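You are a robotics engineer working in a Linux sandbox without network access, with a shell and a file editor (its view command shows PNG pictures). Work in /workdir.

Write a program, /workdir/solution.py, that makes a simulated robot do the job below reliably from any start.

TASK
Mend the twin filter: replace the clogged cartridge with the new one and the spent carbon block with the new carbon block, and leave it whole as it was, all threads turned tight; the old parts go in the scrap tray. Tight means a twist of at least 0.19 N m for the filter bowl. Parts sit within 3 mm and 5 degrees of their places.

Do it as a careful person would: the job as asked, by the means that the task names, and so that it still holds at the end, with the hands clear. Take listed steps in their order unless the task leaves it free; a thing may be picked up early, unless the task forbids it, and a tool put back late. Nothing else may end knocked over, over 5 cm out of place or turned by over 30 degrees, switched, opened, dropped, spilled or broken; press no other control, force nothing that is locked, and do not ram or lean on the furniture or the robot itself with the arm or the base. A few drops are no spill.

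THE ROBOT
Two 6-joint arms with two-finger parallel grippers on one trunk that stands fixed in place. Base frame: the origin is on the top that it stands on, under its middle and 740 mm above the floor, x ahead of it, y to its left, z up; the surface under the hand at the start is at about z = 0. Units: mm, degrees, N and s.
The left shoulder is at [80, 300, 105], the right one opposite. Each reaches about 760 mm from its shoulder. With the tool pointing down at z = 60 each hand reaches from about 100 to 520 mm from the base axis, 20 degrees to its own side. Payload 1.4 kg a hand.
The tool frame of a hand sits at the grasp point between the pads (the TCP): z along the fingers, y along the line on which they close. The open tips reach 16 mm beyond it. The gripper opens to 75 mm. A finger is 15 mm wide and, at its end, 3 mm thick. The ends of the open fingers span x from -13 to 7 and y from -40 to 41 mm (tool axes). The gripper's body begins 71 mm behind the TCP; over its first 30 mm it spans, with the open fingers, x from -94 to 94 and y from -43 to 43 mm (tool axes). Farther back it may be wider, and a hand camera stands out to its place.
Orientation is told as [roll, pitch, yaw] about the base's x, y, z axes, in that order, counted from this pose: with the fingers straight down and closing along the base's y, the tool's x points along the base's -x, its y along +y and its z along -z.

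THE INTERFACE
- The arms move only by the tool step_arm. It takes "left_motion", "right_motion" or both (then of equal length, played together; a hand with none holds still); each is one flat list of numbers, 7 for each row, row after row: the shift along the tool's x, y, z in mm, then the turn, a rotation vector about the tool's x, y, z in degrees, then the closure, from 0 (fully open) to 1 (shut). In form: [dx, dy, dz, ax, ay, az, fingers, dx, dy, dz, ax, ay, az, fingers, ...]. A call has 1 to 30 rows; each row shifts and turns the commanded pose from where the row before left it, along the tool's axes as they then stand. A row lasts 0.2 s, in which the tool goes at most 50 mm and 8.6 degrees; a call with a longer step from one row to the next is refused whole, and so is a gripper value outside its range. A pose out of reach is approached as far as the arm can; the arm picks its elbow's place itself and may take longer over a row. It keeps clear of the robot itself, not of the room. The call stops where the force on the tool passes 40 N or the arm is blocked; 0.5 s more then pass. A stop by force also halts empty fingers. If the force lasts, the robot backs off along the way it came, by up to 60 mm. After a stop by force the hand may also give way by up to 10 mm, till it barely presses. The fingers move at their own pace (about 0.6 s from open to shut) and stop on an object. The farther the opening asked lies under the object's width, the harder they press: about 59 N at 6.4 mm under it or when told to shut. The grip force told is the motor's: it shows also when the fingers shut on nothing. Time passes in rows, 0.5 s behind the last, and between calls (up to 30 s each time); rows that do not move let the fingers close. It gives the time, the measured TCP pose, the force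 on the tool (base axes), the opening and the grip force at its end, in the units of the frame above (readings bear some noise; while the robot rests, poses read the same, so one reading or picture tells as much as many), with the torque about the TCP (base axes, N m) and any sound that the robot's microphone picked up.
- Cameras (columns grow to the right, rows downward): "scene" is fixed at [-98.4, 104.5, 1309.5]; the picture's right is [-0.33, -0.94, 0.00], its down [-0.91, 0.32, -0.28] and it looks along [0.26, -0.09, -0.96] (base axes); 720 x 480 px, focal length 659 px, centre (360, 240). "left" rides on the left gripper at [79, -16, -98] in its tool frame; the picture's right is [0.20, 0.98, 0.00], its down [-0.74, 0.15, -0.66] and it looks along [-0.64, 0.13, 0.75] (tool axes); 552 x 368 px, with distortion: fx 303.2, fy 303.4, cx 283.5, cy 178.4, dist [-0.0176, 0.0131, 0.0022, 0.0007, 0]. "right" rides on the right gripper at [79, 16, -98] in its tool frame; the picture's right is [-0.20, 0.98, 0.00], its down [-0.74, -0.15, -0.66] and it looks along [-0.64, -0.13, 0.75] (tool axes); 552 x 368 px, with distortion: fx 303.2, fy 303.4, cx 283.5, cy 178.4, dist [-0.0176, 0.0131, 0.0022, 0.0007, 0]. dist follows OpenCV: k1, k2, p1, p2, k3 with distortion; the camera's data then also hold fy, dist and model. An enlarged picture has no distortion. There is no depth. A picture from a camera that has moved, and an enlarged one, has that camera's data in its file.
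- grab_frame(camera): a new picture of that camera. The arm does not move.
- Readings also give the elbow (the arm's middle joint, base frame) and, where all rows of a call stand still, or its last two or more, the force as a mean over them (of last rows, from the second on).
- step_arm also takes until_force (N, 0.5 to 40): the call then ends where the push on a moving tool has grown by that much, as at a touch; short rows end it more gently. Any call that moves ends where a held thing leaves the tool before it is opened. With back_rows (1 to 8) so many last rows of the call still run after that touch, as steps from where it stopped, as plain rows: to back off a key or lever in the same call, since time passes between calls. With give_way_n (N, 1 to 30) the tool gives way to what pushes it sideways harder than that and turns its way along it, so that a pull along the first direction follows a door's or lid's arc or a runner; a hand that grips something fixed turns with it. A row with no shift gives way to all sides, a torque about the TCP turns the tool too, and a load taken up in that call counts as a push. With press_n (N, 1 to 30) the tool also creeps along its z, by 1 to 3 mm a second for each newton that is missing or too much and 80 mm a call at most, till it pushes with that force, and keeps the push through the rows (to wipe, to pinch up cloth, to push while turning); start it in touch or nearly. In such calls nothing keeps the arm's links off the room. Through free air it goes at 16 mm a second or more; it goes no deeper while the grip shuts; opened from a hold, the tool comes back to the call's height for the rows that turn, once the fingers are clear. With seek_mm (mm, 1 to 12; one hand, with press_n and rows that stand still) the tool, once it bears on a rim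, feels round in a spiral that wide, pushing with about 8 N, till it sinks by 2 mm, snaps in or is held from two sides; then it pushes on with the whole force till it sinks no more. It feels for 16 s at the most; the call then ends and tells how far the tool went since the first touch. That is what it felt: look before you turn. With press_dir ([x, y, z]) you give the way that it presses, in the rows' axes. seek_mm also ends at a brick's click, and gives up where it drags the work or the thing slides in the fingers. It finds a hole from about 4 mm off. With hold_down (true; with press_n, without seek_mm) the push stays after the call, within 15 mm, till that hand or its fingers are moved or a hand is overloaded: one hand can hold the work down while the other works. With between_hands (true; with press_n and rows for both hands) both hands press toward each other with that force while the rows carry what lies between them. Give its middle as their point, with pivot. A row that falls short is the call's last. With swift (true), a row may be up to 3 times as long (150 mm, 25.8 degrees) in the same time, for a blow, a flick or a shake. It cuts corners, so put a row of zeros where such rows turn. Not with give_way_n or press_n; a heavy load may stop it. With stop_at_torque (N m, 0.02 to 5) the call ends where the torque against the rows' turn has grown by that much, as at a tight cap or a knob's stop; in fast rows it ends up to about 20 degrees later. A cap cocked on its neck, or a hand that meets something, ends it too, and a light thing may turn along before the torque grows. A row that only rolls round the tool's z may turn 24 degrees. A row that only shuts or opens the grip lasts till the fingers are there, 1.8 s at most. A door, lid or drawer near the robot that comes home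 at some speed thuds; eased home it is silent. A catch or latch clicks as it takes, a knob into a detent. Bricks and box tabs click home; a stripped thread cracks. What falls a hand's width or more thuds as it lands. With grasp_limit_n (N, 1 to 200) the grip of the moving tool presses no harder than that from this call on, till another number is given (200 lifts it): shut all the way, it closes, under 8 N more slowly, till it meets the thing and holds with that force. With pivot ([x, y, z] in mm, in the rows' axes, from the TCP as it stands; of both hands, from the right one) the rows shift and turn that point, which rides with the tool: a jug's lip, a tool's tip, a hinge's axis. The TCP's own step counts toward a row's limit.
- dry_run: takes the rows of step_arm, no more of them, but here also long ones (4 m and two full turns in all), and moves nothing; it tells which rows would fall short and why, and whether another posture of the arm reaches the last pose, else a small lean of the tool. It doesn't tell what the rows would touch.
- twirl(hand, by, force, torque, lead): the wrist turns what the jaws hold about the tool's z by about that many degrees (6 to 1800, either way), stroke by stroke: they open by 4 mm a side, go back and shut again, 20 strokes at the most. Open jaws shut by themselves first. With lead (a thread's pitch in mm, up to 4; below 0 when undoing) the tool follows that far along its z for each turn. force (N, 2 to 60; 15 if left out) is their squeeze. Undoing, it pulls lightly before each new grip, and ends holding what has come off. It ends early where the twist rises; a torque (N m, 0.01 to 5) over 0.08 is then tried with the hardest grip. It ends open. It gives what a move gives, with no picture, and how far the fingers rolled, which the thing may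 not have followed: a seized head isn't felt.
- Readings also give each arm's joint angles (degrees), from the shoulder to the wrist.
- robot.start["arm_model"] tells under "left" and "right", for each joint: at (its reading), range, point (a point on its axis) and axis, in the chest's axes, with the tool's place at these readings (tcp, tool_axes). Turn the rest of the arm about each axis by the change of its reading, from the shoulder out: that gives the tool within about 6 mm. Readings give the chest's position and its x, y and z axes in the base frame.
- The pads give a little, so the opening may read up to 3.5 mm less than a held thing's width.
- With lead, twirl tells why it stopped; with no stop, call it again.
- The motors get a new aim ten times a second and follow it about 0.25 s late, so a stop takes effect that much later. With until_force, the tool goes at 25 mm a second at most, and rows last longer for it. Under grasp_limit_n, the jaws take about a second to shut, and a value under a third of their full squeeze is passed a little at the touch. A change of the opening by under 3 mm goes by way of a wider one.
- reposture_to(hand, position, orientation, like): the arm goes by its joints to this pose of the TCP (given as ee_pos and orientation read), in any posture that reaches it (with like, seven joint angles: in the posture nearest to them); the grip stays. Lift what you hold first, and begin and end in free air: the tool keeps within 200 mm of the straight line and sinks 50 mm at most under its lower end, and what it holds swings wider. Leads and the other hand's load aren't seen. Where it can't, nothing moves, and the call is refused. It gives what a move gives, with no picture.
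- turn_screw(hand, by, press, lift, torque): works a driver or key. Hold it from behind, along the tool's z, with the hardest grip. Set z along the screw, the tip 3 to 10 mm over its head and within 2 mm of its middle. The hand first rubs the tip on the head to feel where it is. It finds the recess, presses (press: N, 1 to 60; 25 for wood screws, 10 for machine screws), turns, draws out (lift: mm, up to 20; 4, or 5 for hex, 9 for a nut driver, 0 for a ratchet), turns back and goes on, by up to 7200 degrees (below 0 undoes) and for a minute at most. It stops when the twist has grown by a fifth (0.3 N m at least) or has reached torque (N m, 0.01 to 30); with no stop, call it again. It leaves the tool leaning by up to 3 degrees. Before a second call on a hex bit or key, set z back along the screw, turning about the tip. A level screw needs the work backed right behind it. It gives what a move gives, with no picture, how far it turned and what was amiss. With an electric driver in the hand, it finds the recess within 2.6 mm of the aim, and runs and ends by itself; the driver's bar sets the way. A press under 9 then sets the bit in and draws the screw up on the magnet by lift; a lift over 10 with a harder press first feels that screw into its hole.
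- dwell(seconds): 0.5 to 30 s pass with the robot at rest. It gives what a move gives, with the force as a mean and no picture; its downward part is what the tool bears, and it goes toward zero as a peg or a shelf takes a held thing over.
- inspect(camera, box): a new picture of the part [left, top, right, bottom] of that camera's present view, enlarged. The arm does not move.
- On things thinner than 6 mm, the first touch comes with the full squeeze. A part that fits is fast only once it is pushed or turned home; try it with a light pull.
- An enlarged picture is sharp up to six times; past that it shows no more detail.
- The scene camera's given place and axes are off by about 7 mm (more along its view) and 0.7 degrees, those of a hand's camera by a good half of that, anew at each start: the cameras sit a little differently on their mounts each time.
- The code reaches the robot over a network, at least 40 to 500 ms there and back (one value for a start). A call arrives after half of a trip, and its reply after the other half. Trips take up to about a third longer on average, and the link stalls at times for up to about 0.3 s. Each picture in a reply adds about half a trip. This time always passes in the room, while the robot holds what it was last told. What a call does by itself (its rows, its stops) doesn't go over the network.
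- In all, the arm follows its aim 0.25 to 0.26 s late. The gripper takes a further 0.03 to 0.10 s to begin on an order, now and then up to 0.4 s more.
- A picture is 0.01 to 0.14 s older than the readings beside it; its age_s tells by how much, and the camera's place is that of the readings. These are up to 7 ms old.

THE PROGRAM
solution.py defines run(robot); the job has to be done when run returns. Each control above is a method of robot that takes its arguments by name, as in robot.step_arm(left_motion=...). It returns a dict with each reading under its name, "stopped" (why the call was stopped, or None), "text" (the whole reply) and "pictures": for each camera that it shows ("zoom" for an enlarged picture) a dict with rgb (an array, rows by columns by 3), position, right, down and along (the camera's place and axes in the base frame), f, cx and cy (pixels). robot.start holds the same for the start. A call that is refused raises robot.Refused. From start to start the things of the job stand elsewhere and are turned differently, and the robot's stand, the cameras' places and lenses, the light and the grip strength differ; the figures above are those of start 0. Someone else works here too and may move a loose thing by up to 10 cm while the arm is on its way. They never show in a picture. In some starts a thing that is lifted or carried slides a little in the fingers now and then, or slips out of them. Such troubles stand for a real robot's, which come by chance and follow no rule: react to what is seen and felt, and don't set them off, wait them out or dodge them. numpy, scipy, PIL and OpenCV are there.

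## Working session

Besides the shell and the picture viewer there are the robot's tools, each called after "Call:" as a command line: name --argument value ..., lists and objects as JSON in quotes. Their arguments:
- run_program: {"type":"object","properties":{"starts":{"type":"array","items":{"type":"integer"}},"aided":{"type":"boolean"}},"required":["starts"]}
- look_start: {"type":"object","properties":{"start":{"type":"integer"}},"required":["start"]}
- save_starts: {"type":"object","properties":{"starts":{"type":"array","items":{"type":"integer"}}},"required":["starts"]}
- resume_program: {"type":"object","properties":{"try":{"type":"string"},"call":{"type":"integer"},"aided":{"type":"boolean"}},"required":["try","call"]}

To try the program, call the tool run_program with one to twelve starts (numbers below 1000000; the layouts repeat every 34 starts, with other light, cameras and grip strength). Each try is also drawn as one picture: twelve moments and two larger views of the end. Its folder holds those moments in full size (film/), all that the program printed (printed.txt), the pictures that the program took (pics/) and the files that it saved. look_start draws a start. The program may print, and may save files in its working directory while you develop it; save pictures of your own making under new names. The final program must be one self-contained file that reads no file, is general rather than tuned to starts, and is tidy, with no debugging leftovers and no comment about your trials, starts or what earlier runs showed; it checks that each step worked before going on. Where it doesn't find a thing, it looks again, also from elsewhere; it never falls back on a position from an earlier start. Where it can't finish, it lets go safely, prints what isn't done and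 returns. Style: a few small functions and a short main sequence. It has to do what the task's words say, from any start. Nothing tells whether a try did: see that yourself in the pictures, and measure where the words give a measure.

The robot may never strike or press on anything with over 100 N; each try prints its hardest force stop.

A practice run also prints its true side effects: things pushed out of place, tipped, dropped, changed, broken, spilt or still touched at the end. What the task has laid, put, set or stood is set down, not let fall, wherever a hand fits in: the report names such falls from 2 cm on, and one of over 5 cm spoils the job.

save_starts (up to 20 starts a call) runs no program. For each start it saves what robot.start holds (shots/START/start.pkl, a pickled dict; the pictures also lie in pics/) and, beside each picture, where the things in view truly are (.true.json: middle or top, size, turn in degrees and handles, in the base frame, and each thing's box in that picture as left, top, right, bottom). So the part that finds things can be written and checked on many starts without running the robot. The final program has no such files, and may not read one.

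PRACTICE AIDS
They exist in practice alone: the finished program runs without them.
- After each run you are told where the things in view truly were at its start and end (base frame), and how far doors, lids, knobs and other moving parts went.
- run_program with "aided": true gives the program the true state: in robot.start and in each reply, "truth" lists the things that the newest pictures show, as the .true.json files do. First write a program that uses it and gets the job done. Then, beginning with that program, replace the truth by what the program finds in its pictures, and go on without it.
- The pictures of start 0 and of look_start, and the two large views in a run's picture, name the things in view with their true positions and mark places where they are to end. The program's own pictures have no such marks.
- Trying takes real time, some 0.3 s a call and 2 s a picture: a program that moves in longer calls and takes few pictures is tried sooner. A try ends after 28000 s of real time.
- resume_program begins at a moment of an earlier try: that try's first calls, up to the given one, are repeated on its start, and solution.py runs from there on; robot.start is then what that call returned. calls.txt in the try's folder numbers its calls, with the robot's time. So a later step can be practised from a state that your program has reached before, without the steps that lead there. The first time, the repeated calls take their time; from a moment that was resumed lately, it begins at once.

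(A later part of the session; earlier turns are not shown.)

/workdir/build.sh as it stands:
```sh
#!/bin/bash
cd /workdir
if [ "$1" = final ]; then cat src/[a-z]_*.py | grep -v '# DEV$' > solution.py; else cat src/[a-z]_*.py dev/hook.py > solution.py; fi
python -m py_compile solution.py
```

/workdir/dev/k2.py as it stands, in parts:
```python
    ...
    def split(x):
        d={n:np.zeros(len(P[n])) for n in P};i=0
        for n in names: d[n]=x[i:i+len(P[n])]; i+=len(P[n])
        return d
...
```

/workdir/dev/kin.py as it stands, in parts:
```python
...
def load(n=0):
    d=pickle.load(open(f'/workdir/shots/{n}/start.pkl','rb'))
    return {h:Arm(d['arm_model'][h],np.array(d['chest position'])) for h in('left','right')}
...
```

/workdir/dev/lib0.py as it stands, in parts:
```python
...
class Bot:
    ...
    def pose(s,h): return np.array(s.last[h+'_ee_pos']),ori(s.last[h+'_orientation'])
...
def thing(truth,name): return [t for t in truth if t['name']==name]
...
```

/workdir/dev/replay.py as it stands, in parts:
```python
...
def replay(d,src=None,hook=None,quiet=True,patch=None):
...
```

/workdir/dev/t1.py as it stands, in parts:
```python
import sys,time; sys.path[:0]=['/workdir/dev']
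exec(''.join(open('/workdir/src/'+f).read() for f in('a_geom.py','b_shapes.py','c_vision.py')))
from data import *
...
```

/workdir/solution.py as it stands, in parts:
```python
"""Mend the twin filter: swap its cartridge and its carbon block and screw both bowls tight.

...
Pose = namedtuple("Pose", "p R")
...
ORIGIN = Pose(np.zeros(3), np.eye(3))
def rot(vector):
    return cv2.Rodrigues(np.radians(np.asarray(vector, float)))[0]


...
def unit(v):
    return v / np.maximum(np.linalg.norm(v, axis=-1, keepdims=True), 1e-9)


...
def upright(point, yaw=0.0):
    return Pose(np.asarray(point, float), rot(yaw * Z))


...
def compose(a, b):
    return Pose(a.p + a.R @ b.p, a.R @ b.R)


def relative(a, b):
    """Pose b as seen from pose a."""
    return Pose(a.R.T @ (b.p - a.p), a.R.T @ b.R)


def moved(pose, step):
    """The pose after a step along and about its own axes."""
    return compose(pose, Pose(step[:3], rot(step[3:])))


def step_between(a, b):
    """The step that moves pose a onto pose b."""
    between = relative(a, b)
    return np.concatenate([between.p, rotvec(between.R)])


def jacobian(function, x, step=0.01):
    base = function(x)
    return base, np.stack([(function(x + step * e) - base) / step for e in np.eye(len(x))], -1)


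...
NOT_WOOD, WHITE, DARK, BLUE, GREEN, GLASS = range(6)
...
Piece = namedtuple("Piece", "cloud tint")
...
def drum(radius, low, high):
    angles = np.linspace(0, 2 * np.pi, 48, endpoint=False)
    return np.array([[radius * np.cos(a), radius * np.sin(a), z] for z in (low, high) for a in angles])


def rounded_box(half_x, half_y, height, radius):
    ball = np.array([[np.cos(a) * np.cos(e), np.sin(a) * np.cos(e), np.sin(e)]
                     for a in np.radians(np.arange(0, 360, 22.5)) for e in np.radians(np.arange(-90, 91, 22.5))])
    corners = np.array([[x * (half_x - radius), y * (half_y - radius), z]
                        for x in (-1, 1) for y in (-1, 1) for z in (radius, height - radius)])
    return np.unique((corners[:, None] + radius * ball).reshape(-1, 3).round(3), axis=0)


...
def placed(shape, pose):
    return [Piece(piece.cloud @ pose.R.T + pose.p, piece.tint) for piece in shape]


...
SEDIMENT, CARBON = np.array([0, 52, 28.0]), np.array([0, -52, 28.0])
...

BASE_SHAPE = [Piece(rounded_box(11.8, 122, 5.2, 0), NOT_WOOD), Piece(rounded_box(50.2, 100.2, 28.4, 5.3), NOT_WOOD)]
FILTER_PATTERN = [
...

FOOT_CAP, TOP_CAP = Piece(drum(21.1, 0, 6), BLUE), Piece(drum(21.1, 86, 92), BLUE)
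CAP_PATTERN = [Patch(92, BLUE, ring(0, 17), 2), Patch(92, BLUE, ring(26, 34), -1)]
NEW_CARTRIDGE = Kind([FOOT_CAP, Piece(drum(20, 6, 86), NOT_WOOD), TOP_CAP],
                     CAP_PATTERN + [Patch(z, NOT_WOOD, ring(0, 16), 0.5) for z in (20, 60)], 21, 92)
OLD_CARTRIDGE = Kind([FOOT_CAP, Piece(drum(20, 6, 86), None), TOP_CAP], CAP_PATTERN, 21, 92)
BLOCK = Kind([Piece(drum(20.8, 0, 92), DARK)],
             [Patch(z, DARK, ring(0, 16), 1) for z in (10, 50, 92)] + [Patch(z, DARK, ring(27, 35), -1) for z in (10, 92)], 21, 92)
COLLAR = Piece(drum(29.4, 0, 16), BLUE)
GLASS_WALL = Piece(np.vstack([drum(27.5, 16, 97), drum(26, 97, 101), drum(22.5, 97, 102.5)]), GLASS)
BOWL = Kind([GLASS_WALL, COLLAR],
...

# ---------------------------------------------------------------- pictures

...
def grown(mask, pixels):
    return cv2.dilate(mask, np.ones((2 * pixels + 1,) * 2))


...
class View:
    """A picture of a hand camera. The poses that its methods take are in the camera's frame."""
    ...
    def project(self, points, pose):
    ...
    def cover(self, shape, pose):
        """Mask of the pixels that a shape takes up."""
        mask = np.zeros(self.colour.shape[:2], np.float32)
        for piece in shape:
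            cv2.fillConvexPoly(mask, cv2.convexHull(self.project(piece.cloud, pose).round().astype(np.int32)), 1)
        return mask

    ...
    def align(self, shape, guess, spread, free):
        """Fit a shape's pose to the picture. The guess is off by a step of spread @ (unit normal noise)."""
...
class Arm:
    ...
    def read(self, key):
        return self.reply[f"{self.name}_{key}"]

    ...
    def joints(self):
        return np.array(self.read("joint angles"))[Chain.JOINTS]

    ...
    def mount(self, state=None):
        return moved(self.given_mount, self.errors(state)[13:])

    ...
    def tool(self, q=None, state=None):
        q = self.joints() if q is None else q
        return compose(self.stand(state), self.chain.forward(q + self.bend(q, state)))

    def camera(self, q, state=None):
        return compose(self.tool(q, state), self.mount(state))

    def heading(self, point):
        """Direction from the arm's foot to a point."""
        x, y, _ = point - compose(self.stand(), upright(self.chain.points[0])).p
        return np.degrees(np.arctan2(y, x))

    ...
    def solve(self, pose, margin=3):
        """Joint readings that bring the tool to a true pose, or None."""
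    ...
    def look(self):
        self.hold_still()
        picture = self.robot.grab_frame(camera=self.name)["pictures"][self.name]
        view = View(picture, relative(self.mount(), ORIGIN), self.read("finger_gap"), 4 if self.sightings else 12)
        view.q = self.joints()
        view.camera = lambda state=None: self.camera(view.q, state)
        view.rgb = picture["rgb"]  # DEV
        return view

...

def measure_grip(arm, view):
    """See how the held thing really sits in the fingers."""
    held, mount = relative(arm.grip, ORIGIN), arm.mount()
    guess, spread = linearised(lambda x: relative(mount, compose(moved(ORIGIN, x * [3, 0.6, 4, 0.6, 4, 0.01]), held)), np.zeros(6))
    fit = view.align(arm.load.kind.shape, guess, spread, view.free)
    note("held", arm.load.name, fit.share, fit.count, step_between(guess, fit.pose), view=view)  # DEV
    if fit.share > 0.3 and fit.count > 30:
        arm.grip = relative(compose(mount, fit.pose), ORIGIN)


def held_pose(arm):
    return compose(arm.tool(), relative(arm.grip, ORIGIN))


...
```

View /workdir/m0.png

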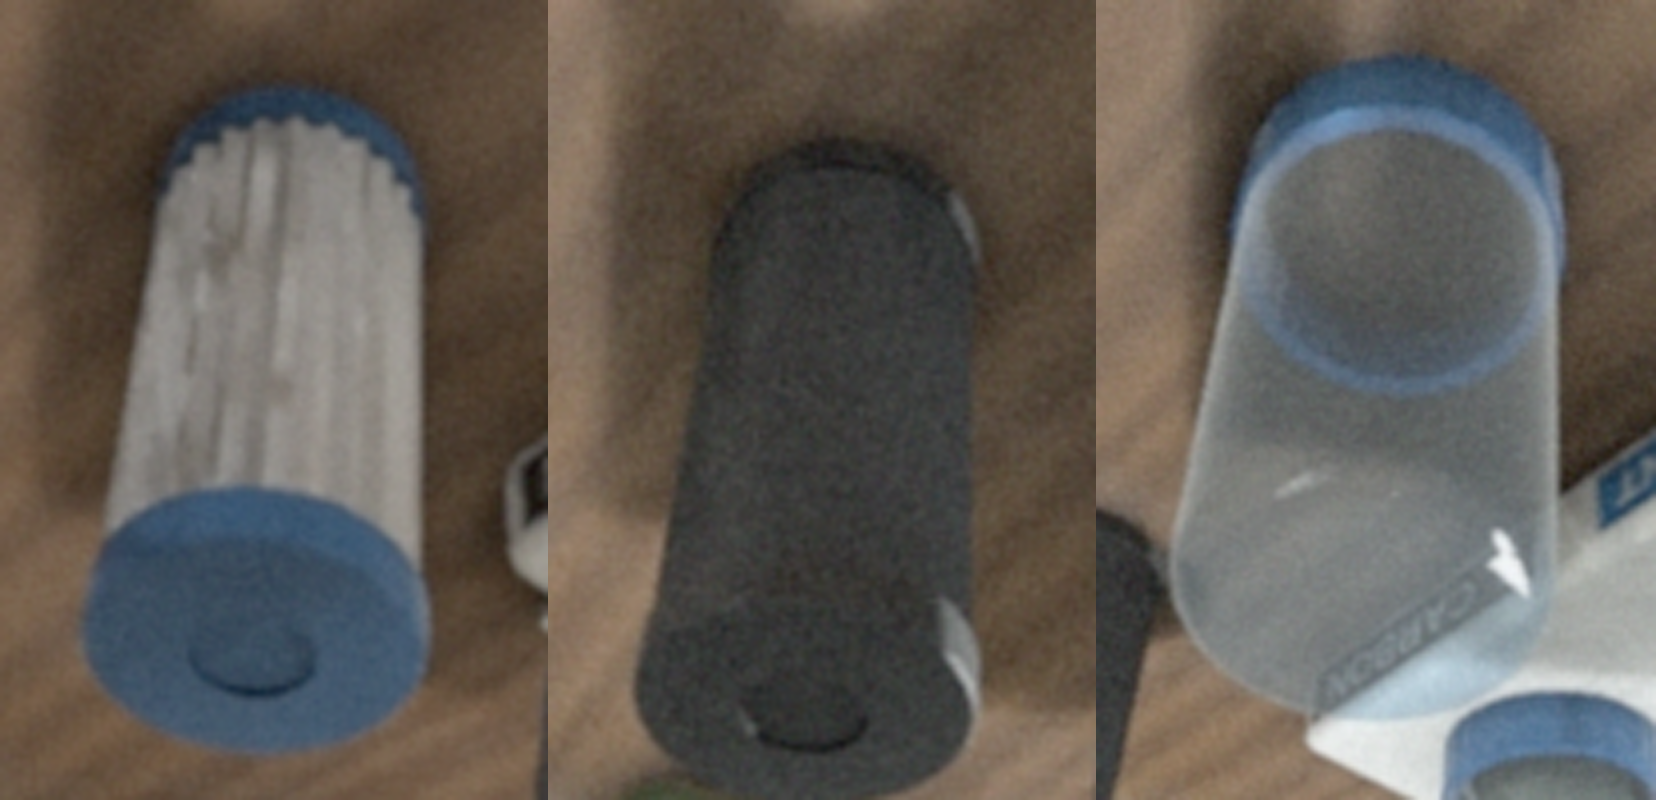

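View /workdir/m1.png

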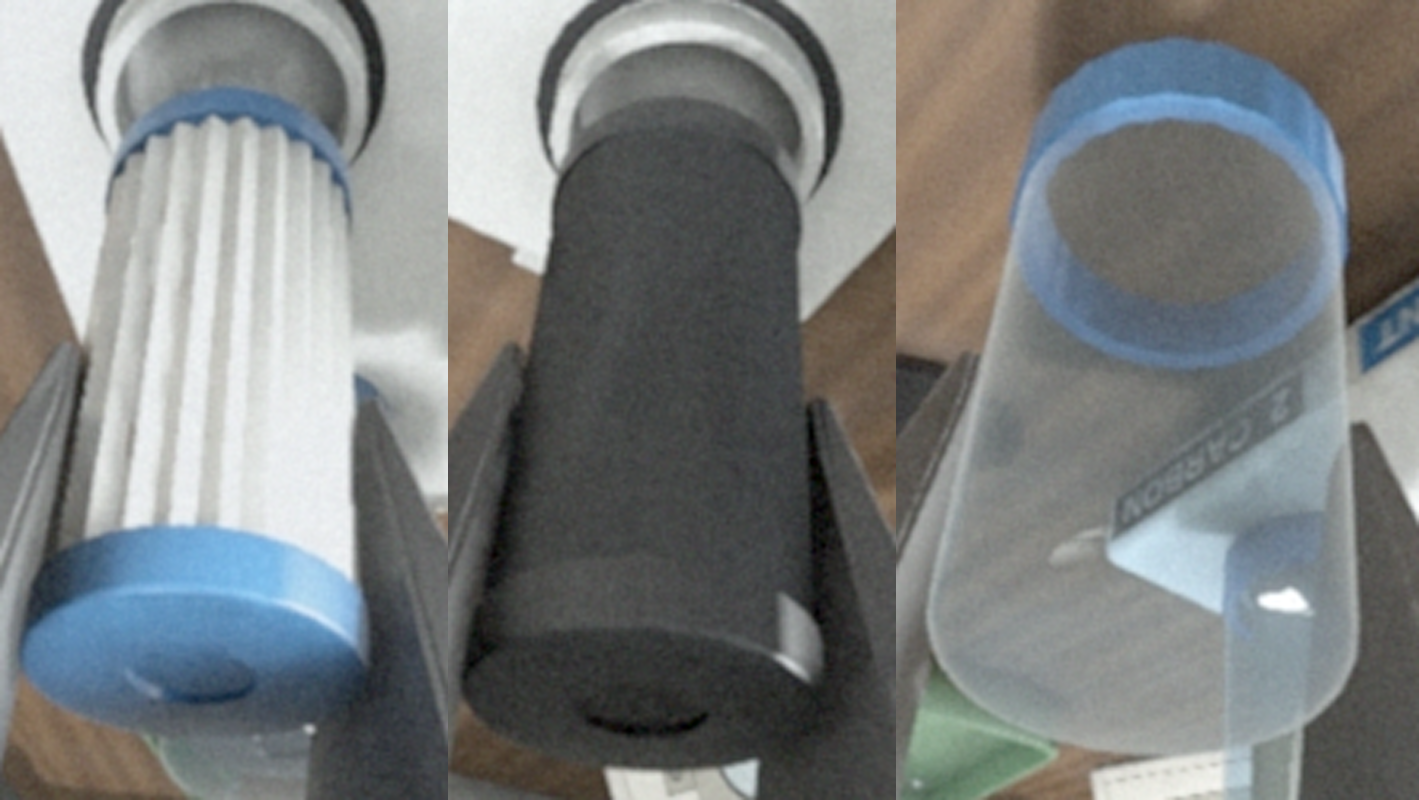

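```bash
cd /workdir && cat > dev/collect.py <<'E'
import sys,pickle; sys.path.insert(0,'dev')
from replay import *
import numpy as np
out=[]
for d in sys.argv[2:]:
    def patch(G):
        def rec(kind,view,thing,pose,arm):
            r=G['_S']['robot']; n,k,rep=r.log[-1]
            if n!='grab_frame' or rep['pictures'][arm.name]['rgb'] is not view.rgb: return
            T=[t for t in rep.get('truth',[]) if 'centre' in t and t['name'].split()[-1] in('bowl','cartridge','block') and t['name'].split()[-1]==thing.name.split()[-1]]
            t=min(T,key=lambda t:np.linalg.norm(np.array(t['centre'])-G['_S']['O']-pose.p-[0,0,48])) if T else None
            out.append(dict(run=d,call=len(r.log),kind=kind,name=thing.name,pic=rep['pictures'][arm.name],gap=arm.read('finger_gap'),mount=tuple(arm.mount()),tool=tuple(arm.tool(view.q)),pose=tuple(pose),
                 true=None if t is None else np.array(t['centre'])-G['_S']['O'],tilt=t and t['tilt'],arm=arm.name))
        fit=G['Bench'].fit
        def f2(self,view,thing,pose,slack):
            for a in self.arms:
                if thing is not self.tray and np.abs(a.joints()-view.q).max()<.01: rec('stand',view,thing,pose,a)
            return fit(self,view,thing,pose,slack)
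        G['Bench'].fit=f2
        mg=G['measure_grip']
        def m2(arm,view,*a):
            rec('held',view,arm.load,G['held_pose'](arm),arm); return mg(arm,view,*a)
        G['measure_grip']=m2
    replay('runs/'+d,patch=patch)
print([(o['run'][-2:],o['call'],o['kind'],o['name']) for o in out]); pickle.dump(out,open(sys.argv[1],'wb'))
E
python dev/collect.py dev/close.pkl 016_start0 016_start1 016_start6
cat > dev/shape.py <<'E'
import pickle,sys
exec(open('solution.py').read().split('import pickle, time')[0])
np.set_printoptions(precision=2,suppress=True,linewidth=200)
from scipy.optimize import least_squares
D=pickle.load(open('dev/close.pkl','rb'))
def disc(r,lo,hi,e):
    return np.vstack([drum(r-e*(1-np.cos(a)),lo+e*(1-np.sin(a)),hi-e*(1-np.sin(a))) for a in np.radians([0,30,60,90])])
def cart(p): return [Piece(disc(21,0,p[0],.5),BLUE),Piece(drum(p[2],p[0],92-p[1]),NOT_WOOD),Piece(disc(p[3],92-p[1],92,p[4]),BLUE)]
def bowl(p): return [Piece(np.vstack([drum(p[2],16,50),disc(p[2],40,p[3],p[4])]),GLASS),Piece(disc(p[0],0,p[1],.5),BLUE)]
def sd(v,cloud,pose,pts):
    uv=v.project(cloud,pose); h=uv[cv2.convexHull(uv.astype('f4'),returnPoints=False).ravel()]
    e=unit(np.roll(h,-1,0)-h); n=e[:,::-1]*[1,-1]
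    return ((pts[:,None]-h)*n).sum(2).max(1)
for name,mk,p in(('new cartridge',cart,np.array([7,7,20,21,.6])),('bowl',bowl,np.array([29.4,16,27.5,102.5,5]))):
    S=[o for o in D if o['name'].endswith(name)]
    seen=set(); S=[o for o in S if (o['run'],o['name'],o['kind']) not in seen and not seen.add((o['run'],o['name'],o['kind']))]
    V=[View(o['pic'],relative(Pose(*o['mount']),ORIGIN),o['gap'],4) for o in S]
    G=[relative(compose(Pose(*o['tool']),Pose(*o['mount'])),Pose(*o['pose'])) for o in S]
    x=np.zeros((len(S),6)); sig=np.array([2,2,1.5,.5,.5,.01])
    for it in range(3):
        E=[]
        for o,v,g,xx in zip(S,V,G,x):
            f=v.align(mk(p),moved(g,xx),np.diag(sig),v.inside if o['kind']=='held' else v.free); xx[:]=step_between(g,f.pose)
            uv,n,sh,m,miss,P,t=v.debug; k=m>.4
            piece=np.array([np.argmin([abs(sd(v,c.cloud,f.pose,u[None])[0]) for c in mk(p)]) for u in uv])
            E.append(((uv+n*sh[:,None])[k],piece[k]))
        def res(z):
            sh=mk(z[:len(p)]); X_=z[len(p):].reshape(-1,6); r=[(X_/sig).ravel()*.5]
            for v,g,xx,(pts,pc) in zip(V,G,X_,E):
                for i,c in enumerate(sh):
                    if (pc==i).any(): r.append(sd(v,c.cloud,moved(g,xx),pts[pc==i]))
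            return np.concatenate(r)
        r=least_squares(res,np.r_[p,x.ravel()],jac=lambda z:jacobian(res,z,.02)[1],loss='cauchy',f_scale=.5,max_nfev=12); p=r.x[:len(p)]; x=r.x[len(p):].reshape(-1,6)
        print(name,p,np.median(abs(r.fun)))
    for o,g,xx in zip(S,G,x):
        P=compose(compose(Pose(*o['tool']),Pose(*o['mount'])),moved(g,xx)); print(o['run'],o['call'],o['kind'],xx,'err',P.p+P.R[:,2]*(46 if mk is cart else 51.2)-o['true'],o['tilt'])
E
python dev/shape.py
```

```text
[('t0', 85, 'held', 'sediment bowl'), ('t0', 106, 'held', 'clogged cartridge'), ('t0', 117, 'stand', 'new cartridge'), ('t0', 128, 'held', 'new cartridge'), ('t0', 139, 'stand', 'sediment bowl'), ('t0', 148, 'held', 'sediment bowl'), ('t0', 207, 'held', 'carbon bowl'), ('t0', 225, 'held', 'spent carbon block'), ('t0', 236, 'stand', 'new carbon block'), ('t0', 247, 'held', 'new carbon block'), ('t0', 257, 'stand', 'carbon bowl'), ('t0', 266, 'held', 'carbon bowl'), ('t1', 84, 'held', 'sediment bowl'), ('t1', 101, 'held', 'clogged cartridge'), ('t1', 112, 'stand', 'new cartridge'), ('t1', 123, 'held', 'new cartridge'), ('t1', 133, 'held', 'new cartridge'), ('t1', 143, 'held', 'new cartridge'), ('t1', 152, 'held', 'new cartridge'), ('t6', 86, 'held', 'sediment bowl'), ('t6', 107, 'held', 'clogged cartridge'), ('t6', 118, 'stand', 'new cartridge'), ('t6', 129, 'held', 'new cartridge'), ('t6', 141, 'held', 'new cartridge'), ('t6', 153, 'held', 'new cartridge'), ('t6', 165, 'held', 'new cartridge')]
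new cartridge [ 0.9   7.29 20.54 21.09 -0.15] 0.2048079863425456
new cartridge [-0.31  7.23 20.52 20.8  -0.36] 0.22661347332133974
new cartridge [-0.33  7.2  20.51 20.84 -0.34] 0.231848356508731
016_start0 117 stand [-0.86 -3.18  0.32 -0.2   0.41  0.  ] err [-0.18 -2.68  1.86] 0
016_start0 128 held [-1.29 -2.73 -1.64 -0.1   1.58 -0.  ] err [-1.69 -1.92  1.15] 0
016_start1 112 stand [ 1.09 -1.31  1.24 -0.28  0.03  0.  ] err [ 0.74 -1.92  1.23] 0
016_start1 123 held [-1.28 -0.   -0.52  0.15  0.02  0.  ] err [-1.24 -1.3   1.35] 0
016_start6 118 stand [-0.38  0.55 -0.13  0.27  0.66 -0.  ] err [ 2.1  -2.04  0.99] 0
016_start6 129 held [-0.12  0.96 -0.13  0.27  0.22 -0.  ] err [-0.27 -2.5   0.29] 0
bowl [ 29.43  17.25  28.17 100.84   8.73] 0.25414462068274746
bowl [ 29.45  17.39  28.25 100.82   8.94] 0.24483731425146305
bowl [ 29.43  17.43  28.26 100.77   8.99] 0.25191954127158045
016_start0 85 held [ 0.34 -0.19  1.22 -0.14  1.43  0.  ] err [ 1.21 -1.55  2.  ] 0
016_start0 139 stand [-1.09  1.48 -0.79  1.15  0.75  0.  ] err [ 0.54 -0.86  1.6 ] 0
016_start0 207 held [ 2.75 -0.17  2.02 -0.2   0.91 -0.  ] err [ 0.68 -2.05  2.  ] 1
016_start0 257 stand [-0.15  0.45 -0.31  0.86  0.72  0.  ] err [ 0.17 -1.59  2.12] 0
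016_start1 84 held [ 2.59  0.07  0.38 -0.09  0.79  0.  ] err [ 0.65 -1.41  1.94] 1
016_start6 86 held [ 1.42 -0.64 -0.04 -0.52  1.74 -0.  ] err [ 0.33 -1.54  2.11] 0
```

```bash
cd /workdir && cat > dev/shape2.py <<'E'
import pickle,sys; sys.path.insert(0,'dev')
from replay import replay
V=[]
for d in sys.argv[1:]:
    G,_,_=replay('runs/'+d,patch=lambda G:G.update(renew=lambda *a:None))
    for v in G['BENCH'].views:
        if v.q[2]<95 or v.q[3]<75: V.append((v,G['relative'](v.camera(),G['ORIGIN'])))
print(len(V))
exec(open('solution.py').read().split('import pickle, time')[0])
np.set_printoptions(precision=2,suppress=True,linewidth=200)
def disc(r,lo,hi,e):
    return np.vstack([drum(r-e*(1-np.cos(a)),lo+e*(1-np.sin(a)),hi-e*(1-np.sin(a))) for a in np.radians([0,22,45,67,90])])
def mk(p):
    s=[Piece(rounded_box(11.8,122,5.2,0),NOT_WOOD),Piece(rounded_box(p[0],p[1],p[2],p[3]),NOT_WOOD)]
    for k in(CARBON,SEDIMENT): s+=placed([Piece(np.vstack([drum(p[7],16,50),disc(p[7],40,p[8],p[9])]),GLASS),Piece(drum(p[4],p[5],p[6]),BLUE)],upright(k))
    return s+placed([Piece(drum(p[10],p[11],92),BLUE)],upright(SEDIMENT))
def sd(v,cloud,pose,pts):
    uv=v.project(cloud,pose); h=uv[cv2.convexHull(uv.astype('f4'),returnPoints=False).ravel()]
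    e=unit(np.roll(h,-1,0)-h); n=e[:,::-1]*[1,-1]
    return ((pts[:,None]-h)*n).sum(2).max(1)
p=np.array([50.2,100.2,28.4,5.3,29.4,.5,17.3,28.2,101.5,8,21,84.8]); P=[g for v,g in V]
for it in range(3):
    H=np.eye(len(p))*.01; b=np.zeros(len(p)); med=[]
    for i,(v,g) in enumerate(V):
        sh=mk(p); f=v.align(sh,P[i],np.diag([2,2,2,.5,.5,.5]),v.free); P[i]=f.pose
        uv,n,s,m,miss,_,t=v.debug; k=m>.4
        pc=np.argmin([abs(sd(v,c.cloud,f.pose,uv)) for c in sh],0)[k]; pts=(uv+n*s[:,None])[k]
        res=lambda z:np.concatenate([sd(v,c.cloud,moved(f.pose,z[len(p):]),pts[pc==j]) for j,c in enumerate(mk(z[:len(p)])) if (pc==j).any()])
        r,J=jacobian(res,np.r_[p,np.zeros(6)],.03); w=1/(1+(r/.5)**2); med.append(np.median(abs(r)))
        A=(J.T*w)@J; c=(J.T*w)@r; n_=len(p); K=A[:n_,n_:]@np.linalg.inv(A[n_:,n_:]+np.eye(6)*1e-3)
        H+=A[:n_,:n_]-K@A[n_:,:n_]; b+=c[:n_]-K@c[n_:]
    p=p-1.3*np.linalg.solve(H,b); print(p,np.mean(med))
print(np.sqrt(np.diag(np.linalg.inv(H))))
E
python dev/shape2.py 016_start0 016_start1 016_start6
```

```text
30
[ 50.16 100.11  28.16   4.9   29.44   0.4   16.87  28.14 101.6    8.75  20.86  84.57] 0.26896217078964757
[ 50.14 100.09  28.08   4.75  29.46   0.42  16.78  28.12 101.7    9.05  20.83  84.52] 0.2658025813444936
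[ 50.15 100.09  27.98   4.66  29.46   0.38  16.67  28.11 101.72   9.16  20.82  84.53] 0.2668504417320285
[0.08 0.1  0.26 0.3  0.06 0.18 0.31 0.04 0.34 0.56 0.06 0.21]
```

```bash
cd /workdir && cat > dev/ed.py <<'E'
def sub(f,a,b):
    f='/workdir/'+f; s=open(f).read(); assert s.count(a)==1,(f,a,s.count(a)); open(f,'w').write(s.replace(a,b))
def cut(f,a,b,new):
    f='/workdir/'+f; s=open(f).read(); i=s.index(a); j=s.index(b,i) if b else len(s); open(f,'w').write(s[:i]+new+s[j:])
A,B,C,D,E=['src/%s.py'%n for n in('a_geom','b_shapes','c_vision','d_arm','e_task')]
E
python - <<'E'
import sys; sys.path.insert(0,'dev')
from ed import *
sub(B,"rounded_box(50.2, 100.2, 28.4, 5.3)","rounded_box(50.15, 100.1, 28, 4.7)")
sub(B,"Piece(drum(21.1, 0, 6), BLUE), Piece(drum(21.1, 86, 92), BLUE)","Piece(drum(20.9, 0, 7), BLUE), Piece(drum(20.9, 84.7, 92), BLUE)")
sub(B,"Piece(drum(20, 6, 86), NOT_WOOD)","Piece(drum(20.5, 8, 85), NOT_WOOD)")
sub(B,"Piece(drum(20, 6, 86), None)","Piece(drum(20.5, 8, 85), None)")
sub(B,"COLLAR = Piece(drum(29.4, 0, 16), BLUE)","COLLAR = Piece(drum(29.45, 0.4, 17), BLUE)")
sub(B,"np.vstack([drum(27.5, 16, 97), drum(26, 97, 101), drum(22.5, 97, 102.5)])","np.vstack([drum(19.15 + 9 * np.cos(a), 17, 92.6 + 9 * np.sin(a)) for a in np.radians([0, 22, 45, 67, 90])])")
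sub('dev/collect.py',"arm=arm.name))","arm=arm.name,q=view.q))")
E
./build.sh; python dev/collect.py dev/close.pkl 016_start0 016_start1 016_start6 >/dev/null; cat > dev/ev.py <<'E'
import pickle,sys; sys.path.insert(0,'dev')
from replay import replay
import numpy as np
D=pickle.load(open('dev/close.pkl','rb'))
for d in sorted({o['run'] for o in D}):
    G,_,_=replay('runs/'+d,src='solution.py',patch=lambda G:G.update(renew=lambda *a:None)); globals().update({k:v for k,v in G.items() if k[0]!='_'})
    np.set_printoptions(precision=1,suppress=True,linewidth=200)
    b=G['BENCH']; seen=set()
    for o in D:
        if o['run']!=d or (o['name'],o['kind']) in seen and 'new' in o['name']: continue
        seen.add((o['name'],o['kind']))
        arm=getattr(b,o['arm']); th=[t for t in b.parts if t.name==o['name']][0]
        v=View(o['pic'],relative(arm.mount(),ORIGIN),o['gap'],4); eye=arm.camera(o['q']); g=relative(compose(Pose(*o['tool']),Pose(*o['mount'])),Pose(*o['pose']))
        s=''
        for sig in ([[5,5,1.5,.3,.3,.01],[5,5,.3,.3,.3,.01]] if o['kind']=='stand' else [[2,2,1.5,.5,.5,.01],[3,3,4,4,4,.01]]):
            g2=g if o['kind']=='held' else relative(eye,upright(o['pose'][0]*[1,1,0]))
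            f=v.align(th.kind.shape,g2,np.diag(sig),v.inside if o['kind']=='held' else v.free); P=compose(eye,f.pose)
            e=P.p+P.R[:,2]*th.kind.height/2-o['true']; h=rot(arm.heading(P.p)*Z)
            s+=' | %.2f %3d err(rad,tan,z) %s tilt %s'%(f.share,f.count,e@h,np.degrees(P.R[:,2]@h)[:2])
        print(d[-2:],o['call'],o['arm'][0],o['kind'],o['name'][:14].ljust(14),s,o['tilt'])
E
python dev/ev.py
```

```text
t0 85 l held sediment bowl   | 0.65 120 err(rad,tan,z) [1.4 0.3 0.4] tilt [ 0.3 -0.3] | 0.64 119 err(rad,tan,z) [1.5 0.3 0.4] tilt [ 0.5 -0.3] 0
t0 106 r held clogged cartri  | 0.66  64 err(rad,tan,z) [ 1.5 -0.2  0.8] tilt [ 0.  -0.8] | 0.66  64 err(rad,tan,z) [ 1.4 -0.2  0.8] tilt [ 0.1 -0.9] 0
t0 117 l stand new cartridge   | 0.70  90 err(rad,tan,z) [ 2.1 -0.6  1.2] tilt [-0.2  0.1] | 0.66  84 err(rad,tan,z) [ 2.9 -0.6  0.2] tilt [-0.2  0.1] 0
t0 128 l held new cartridge   | 0.37  66 err(rad,tan,z) [ 0.4 -2.2  1.2] tilt [-0.3  0.7] | 0.36  65 err(rad,tan,z) [ 0.4 -2.3  1.2] tilt [-0.3  0.9] 0
t0 139 l stand sediment bowl   | 0.79 104 err(rad,tan,z) [0.4 0.1 0.6] tilt [ 0.1 -0.1] | 0.79 104 err(rad,tan,z) [0.6 0.1 0.4] tilt [ 0.2 -0.1] 0
t0 148 l held sediment bowl   | 0.61 114 err(rad,tan,z) [ 0.6 -1.4  0.8] tilt [ 0.1 -0.1] | 0.61 114 err(rad,tan,z) [ 1.  -1.6  0.7] tilt [ 0.6 -0.4] 0
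t0 207 l held carbon bowl     | 0.62 113 err(rad,tan,z) [ 1.7 -0.4  0.4] tilt [ 0.2 -0.5] | 0.61 113 err(rad,tan,z) [ 1.8 -0.4  0.4] tilt [ 0.3 -0.5] 1
t0 225 r held spent carbon b  | 0.24  32 err(rad,tan,z) [2.6 0.6 1.5] tilt [-0.3 -0.4] | 0.23  29 err(rad,tan,z) [-4.3 -3.8  0.1] tilt [-8.7 -4.9] 0
t0 236 l stand new carbon blo  | 0.71  66 err(rad,tan,z) [ 3.  -0.7 -0.5] tilt [ 0.1 -0. ] | 0.67  62 err(rad,tan,z) [ 2.5 -0.8 -0.1] tilt [ 0. -0.] 0
t0 247 l held new carbon blo  | 0.40  54 err(rad,tan,z) [ 3.6 -2.1  0.7] tilt [0.7 0.3] | 0.42  57 err(rad,tan,z) [ 4.6 -2.2  0.5] tilt [3.  0.3] 1
t0 257 l stand carbon bowl     | 0.80 105 err(rad,tan,z) [ 1.1 -0.5  0.9] tilt [0.1 0.1] | 0.79 104 err(rad,tan,z) [ 1.4 -0.5  0.5] tilt [0.1 0. ] 0
t0 266 l held carbon bowl     | 0.63 121 err(rad,tan,z) [ 1.1 -0.7  1.3] tilt [-0.4 -0.1] | 0.62 117 err(rad,tan,z) [ 1.3 -0.7  1.3] tilt [-0.1 -0.1] 0
t1 84 l held sediment bowl   | 0.67 125 err(rad,tan,z) [1.1 0.3 0. ] tilt [-0.1 -0.1] | 0.67 124 err(rad,tan,z) [1.  0.3 0. ] tilt [-0.2 -0.2] 1
t1 101 r held clogged cartri  | 0.61  58 err(rad,tan,z) [ 0.3  2.  -0.2] tilt [-0.4 -0.6] | 0.59  56 err(rad,tan,z) [0.1 1.6 0.3] tilt [-0.5 -0.9] 0
t1 112 l stand new cartridge   | 0.81 105 err(rad,tan,z) [ 1.7 -0.9  0.8] tilt [-0.5 -0. ] | 0.83 108 err(rad,tan,z) [ 2.2 -0.8  0.2] tilt [-0.4 -0. ] 0
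t1 123 l held new cartridge   | 0.37  69 err(rad,tan,z) [-0.1 -1.7  0.8] tilt [-0.3  0.4] | 0.38  70 err(rad,tan,z) [-0.2 -1.7  0.9] tilt [-0.3  0.4] 0
t6 86 l held sediment bowl   | 0.58 106 err(rad,tan,z) [ 0.8 -1.   0.2] tilt [ 0. -0.] | 0.60 107 err(rad,tan,z) [ 1.2 -0.9  0.2] tilt [0.5 0.1] 0
t6 107 r held clogged cartri  | 0.61  58 err(rad,tan,z) [3.1 3.8 0.9] tilt [ 0.4 -0.1] | 0.73  63 err(rad,tan,z) [ 9.3  9.7 -5.1] tilt [5.8 4.9] 1
t6 118 l stand new cartridge   | 0.82 103 err(rad,tan,z) [2.4 0.9 0.4] tilt [-0.2  0.2] | 0.82 103 err(rad,tan,z) [2.7 1.  0.1] tilt [-0.1  0.2] 0
t6 129 l held new cartridge   | 0.36  65 err(rad,tan,z) [ 0.6 -2.3 -0.2] tilt [-0.4  0.3] | 0.36  66 err(rad,tan,z) [ 0.5 -2.3 -0.2] tilt [-0.3  0.3] 0
```

```bash
cd /workdir && cat >> dev/ev.py <<'E'
        if 'new' in o['name'] and o['kind']=='held' or 'new' in o['name'] and d[-1]=='0':
            v.rgb=o['pic']['rgb']; uv,n,sh,m,miss=v.debug[:5]; K=4
            im=cv2.resize((255*(v.rgb/255.)**.7).astype('u1'),None,fx=K,fy=K,interpolation=cv2.INTER_CUBIC)
            for q,mm,e in zip(uv+n*(sh-miss)[:,None],m,miss): cv2.circle(im,tuple(((q+.5)*K).astype(int)),2,(0,255,0) if mm>.3 and abs(e)<1.2 else (255,0,0) if mm>.3 else (255,255,0),-1)
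            globals().setdefault('IM',[]).append(im[20*K:270*K,215*K:345*K]); print('   in tool',relative(arm.tool(o['q']),P).p,relative(arm.tool(o['q']),P).R[:,2]*57)
cv2.imwrite('m0.png',cv2.resize(np.hstack(IM),None,fx=.62,fy=.62,interpolation=cv2.INTER_AREA)[...,::-1])
E
python dev/ev.py | grep -B1 "in tool"
```

```text
t0 117 l stand new cartridge   | 0.70  90 err(rad,tan,z) [ 2.1 -0.6  1.2] tilt [-0.2  0.1] | 0.66  84 err(rad,tan,z) [ 2.9 -0.6  0.2] tilt [-0.2  0.1] 0
   in tool [ -2.9  -2.1 126.2] [-14.1   0.4 -55.2]
t0 128 l held new cartridge   | 0.37  66 err(rad,tan,z) [ 0.4 -2.2  1.2] tilt [-0.3  0.7] | 0.36  65 err(rad,tan,z) [ 0.4 -2.3  1.2] tilt [-0.3  0.9] 0
   in tool [ 8.7 -0.6 65.6] [-13.1   0.6 -55.5]
--
t0 236 l stand new carbon blo  | 0.71  66 err(rad,tan,z) [ 3.  -0.7 -0.5] tilt [ 0.1 -0. ] | 0.67  62 err(rad,tan,z) [ 2.5 -0.8 -0.1] tilt [ 0. -0.] 0
   in tool [ -7.1   1.6 120.9] [-13.4   0.1 -55.4]
t0 247 l held new carbon blo  | 0.40  54 err(rad,tan,z) [ 3.6 -2.1  0.7] tilt [0.7 0.3] | 0.42  57 err(rad,tan,z) [ 4.6 -2.2  0.5] tilt [3.  0.3] 1
   in tool [ 8.4 -0.5 61.7] [-15.7   1.3 -54.8]
--
t1 123 l held new cartridge   | 0.37  69 err(rad,tan,z) [-0.1 -1.7  0.8] tilt [-0.3  0.4] | 0.38  70 err(rad,tan,z) [-0.2 -1.7  0.9] tilt [-0.3  0.4] 0
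   in tool [ 8.4  0.2 61.5] [-12.6  -0.  -55.6]
--
t6 129 l held new cartridge   | 0.36  65 err(rad,tan,z) [ 0.6 -2.3 -0.2] tilt [-0.4  0.3] | 0.36  66 err(rad,tan,z) [ 0.5 -2.3 -0.2] tilt [-0.3  0.3] 0
   in tool [ 9.7 -0.5 62.5] [-13.3   0.4 -55.4]
```

View /workdir/m0.png

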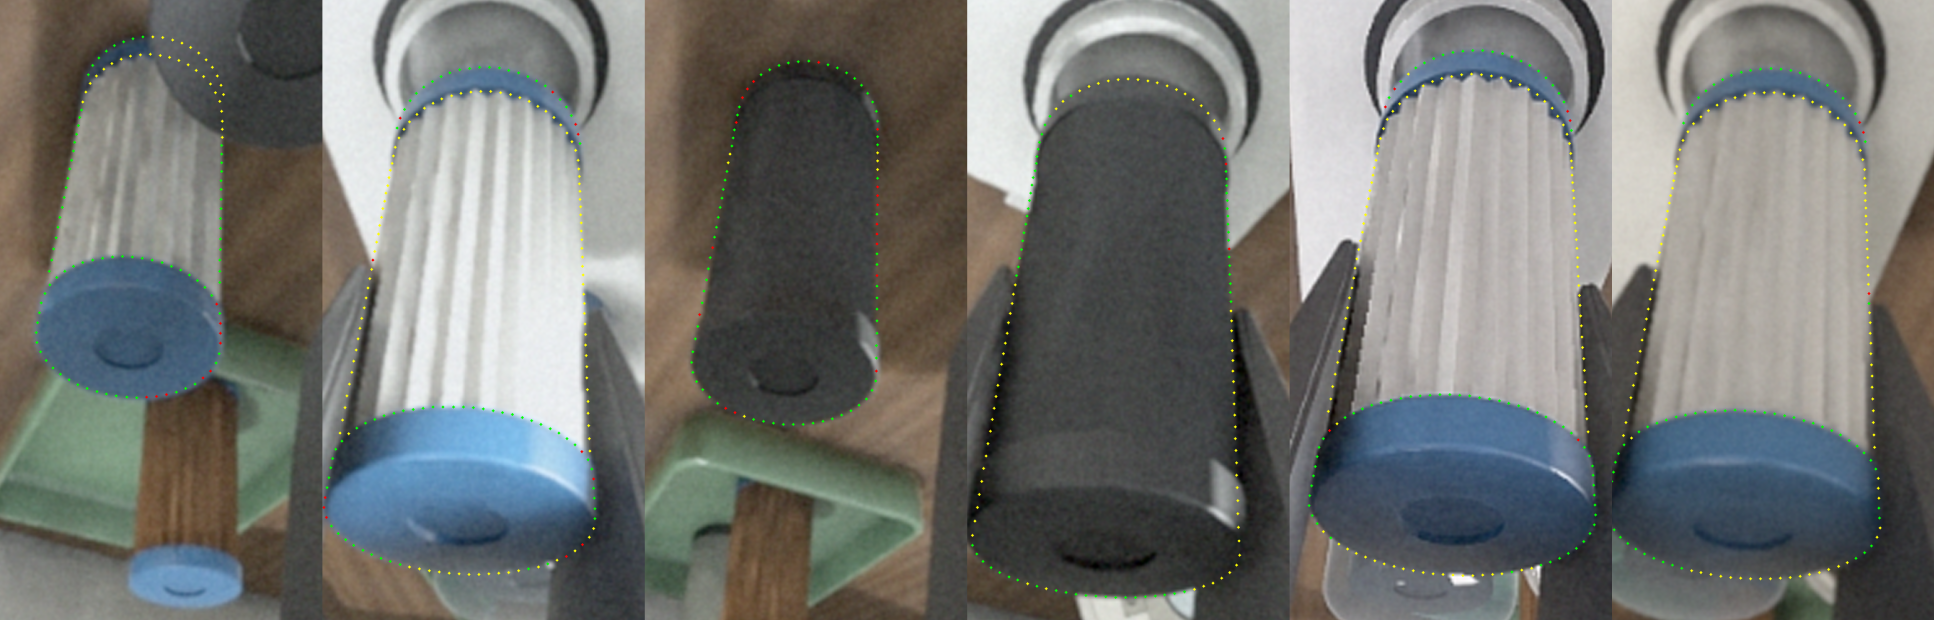

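```bash
cd /workdir && cat > dev/ev2.py <<'E'
import pickle,sys; sys.path.insert(0,'dev')
from replay import replay
import numpy as np
D=pickle.load(open('dev/close.pkl','rb')); IM=[]
for d in sorted({o['run'] for o in D}):
    G,_,_=replay('runs/'+d,src='solution.py',patch=lambda G:G.update(renew=lambda *a:None)); globals().update({k:v for k,v in G.items() if k[0]!='_'})
    np.set_printoptions(precision=1,suppress=True,linewidth=200)
    b=G['BENCH']
    for o in D:
        if o['run']!=d or o['kind']!='held' or 'new' not in o['name']: continue
        arm=getattr(b,o['arm']); th=[t for t in b.parts if t.name==o['name']][0]
        v=View(o['pic'],relative(arm.mount(),ORIGIN),o['gap'],4); eye=arm.camera(o['q']); g=relative(compose(Pose(*o['tool']),Pose(*o['mount'])),Pose(*o['pose']))
        free=v.free*(1-grown(v.cover(th.kind.shape,g),8)); S=SEDIMENT if 'cartridge' in o['name'] else CARBON
        ring_=[Piece(drum(28,1,2),DARK),Piece(drum(25,0,9),None)]; s=''
        for sh in (ring_,placed(BASE_SHAPE,upright(-S))+ring_):
            f=v.align(sh,relative(eye,upright(S)),np.diag([2,2,1.5,.3,.3,.3]),free); P=compose(eye,f.pose); h=rot(arm.heading(P.p)*Z)
            s+=' | %.2f %d %s'%(f.share,f.count,(P.p-S)@h)
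        print(d,o['call'],s,o['q'])
        v.rgb=o['pic']['rgb']; uv,n,sh,m,miss=v.debug[:5]; K=3
        im=cv2.resize(v.rgb,None,fx=K,fy=K,interpolation=cv2.INTER_CUBIC)
        for q,mm,e in zip(uv+n*(sh-miss)[:,None],m,miss): cv2.circle(im,tuple(((q+.5)*K).astype(int)),2,(0,255,0) if mm>.3 and abs(e)<1.2 else (255,0,0) if mm>.3 else (255,255,0),-1)
        IM.append(im[:150*K,180*K:400*K])
cv2.imwrite('m0.png',np.vstack([np.hstack(IM[:2]),np.hstack([IM[2],IM[-1]])])[...,::-1])
E
python dev/ev2.py
```

```text
016_start0 128  | 0.68 20 [-1.7 -0.   1.5] | 0.87 91 [-2.  -0.3  1.5] [ 36.6   2.9  99.8  68.4  75.4 -74.6]
016_start0 247  | 0.72 28 [-1.  -1.3  1.7] | 0.74 82 [-0.6 -0.6  1.9] [ 50.2  16.6  85.3  61.3  83.9 -22.7]
016_start1 123  | 0.83 27 [-2.2 -0.3  1.8] | 0.85 79 [-1.8 -0.6  0.5] [ 50.1   0.4 103.4  61.7  77.3 -43.8]
016_start1 133  | 0.55 12 [-1.9  0.2  0.8] | 0.82 67 [-1.7  0.2  0.6] [ 48.1  -2.6 104.5  61.   75.7 -45.4]
016_start1 143  | 0.62 14 [-2.1  0.3  1. ] | 0.83 71 [-1.9  0.2  0.1] [ 48.1  -2.1 104.5  60.8  75.2 -45.6]
016_start1 152  | 0.62 14 [-2.  -0.2  0.9] | 0.81 68 [-1.9 -0.2  0.4] [ 47.9  -1.5 104.   61.2  75.4 -45.7]
016_start6 129  | 0.99 32 [-2.2  0.6  1.6] | 0.89 89 [-1.9  0.2  0.5] [ 29.5  13.3  88.6  69.3  75.9 -58.1]
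016_start6 141  | 0.87 27 [-2.   0.4  1.2] | 0.88 86 [-1.8  0.3  0.9] [ 28.   11.1  90.4  68.3  74.3 -59.6]
016_start6 153  | 0.90 29 [-2.  -0.2  1.5] | 0.89 87 [-1.7 -0.4  0.8] [ 27.2  10.5  91.   68.   73.2 -60. ]
016_start6 165  | 0.90 26 [-2.2  0.3  1.3] | 0.91 85 [-2.   0.   0.7] [ 27.4  10.8  90.4  68.5  73.3 -60.1]
```

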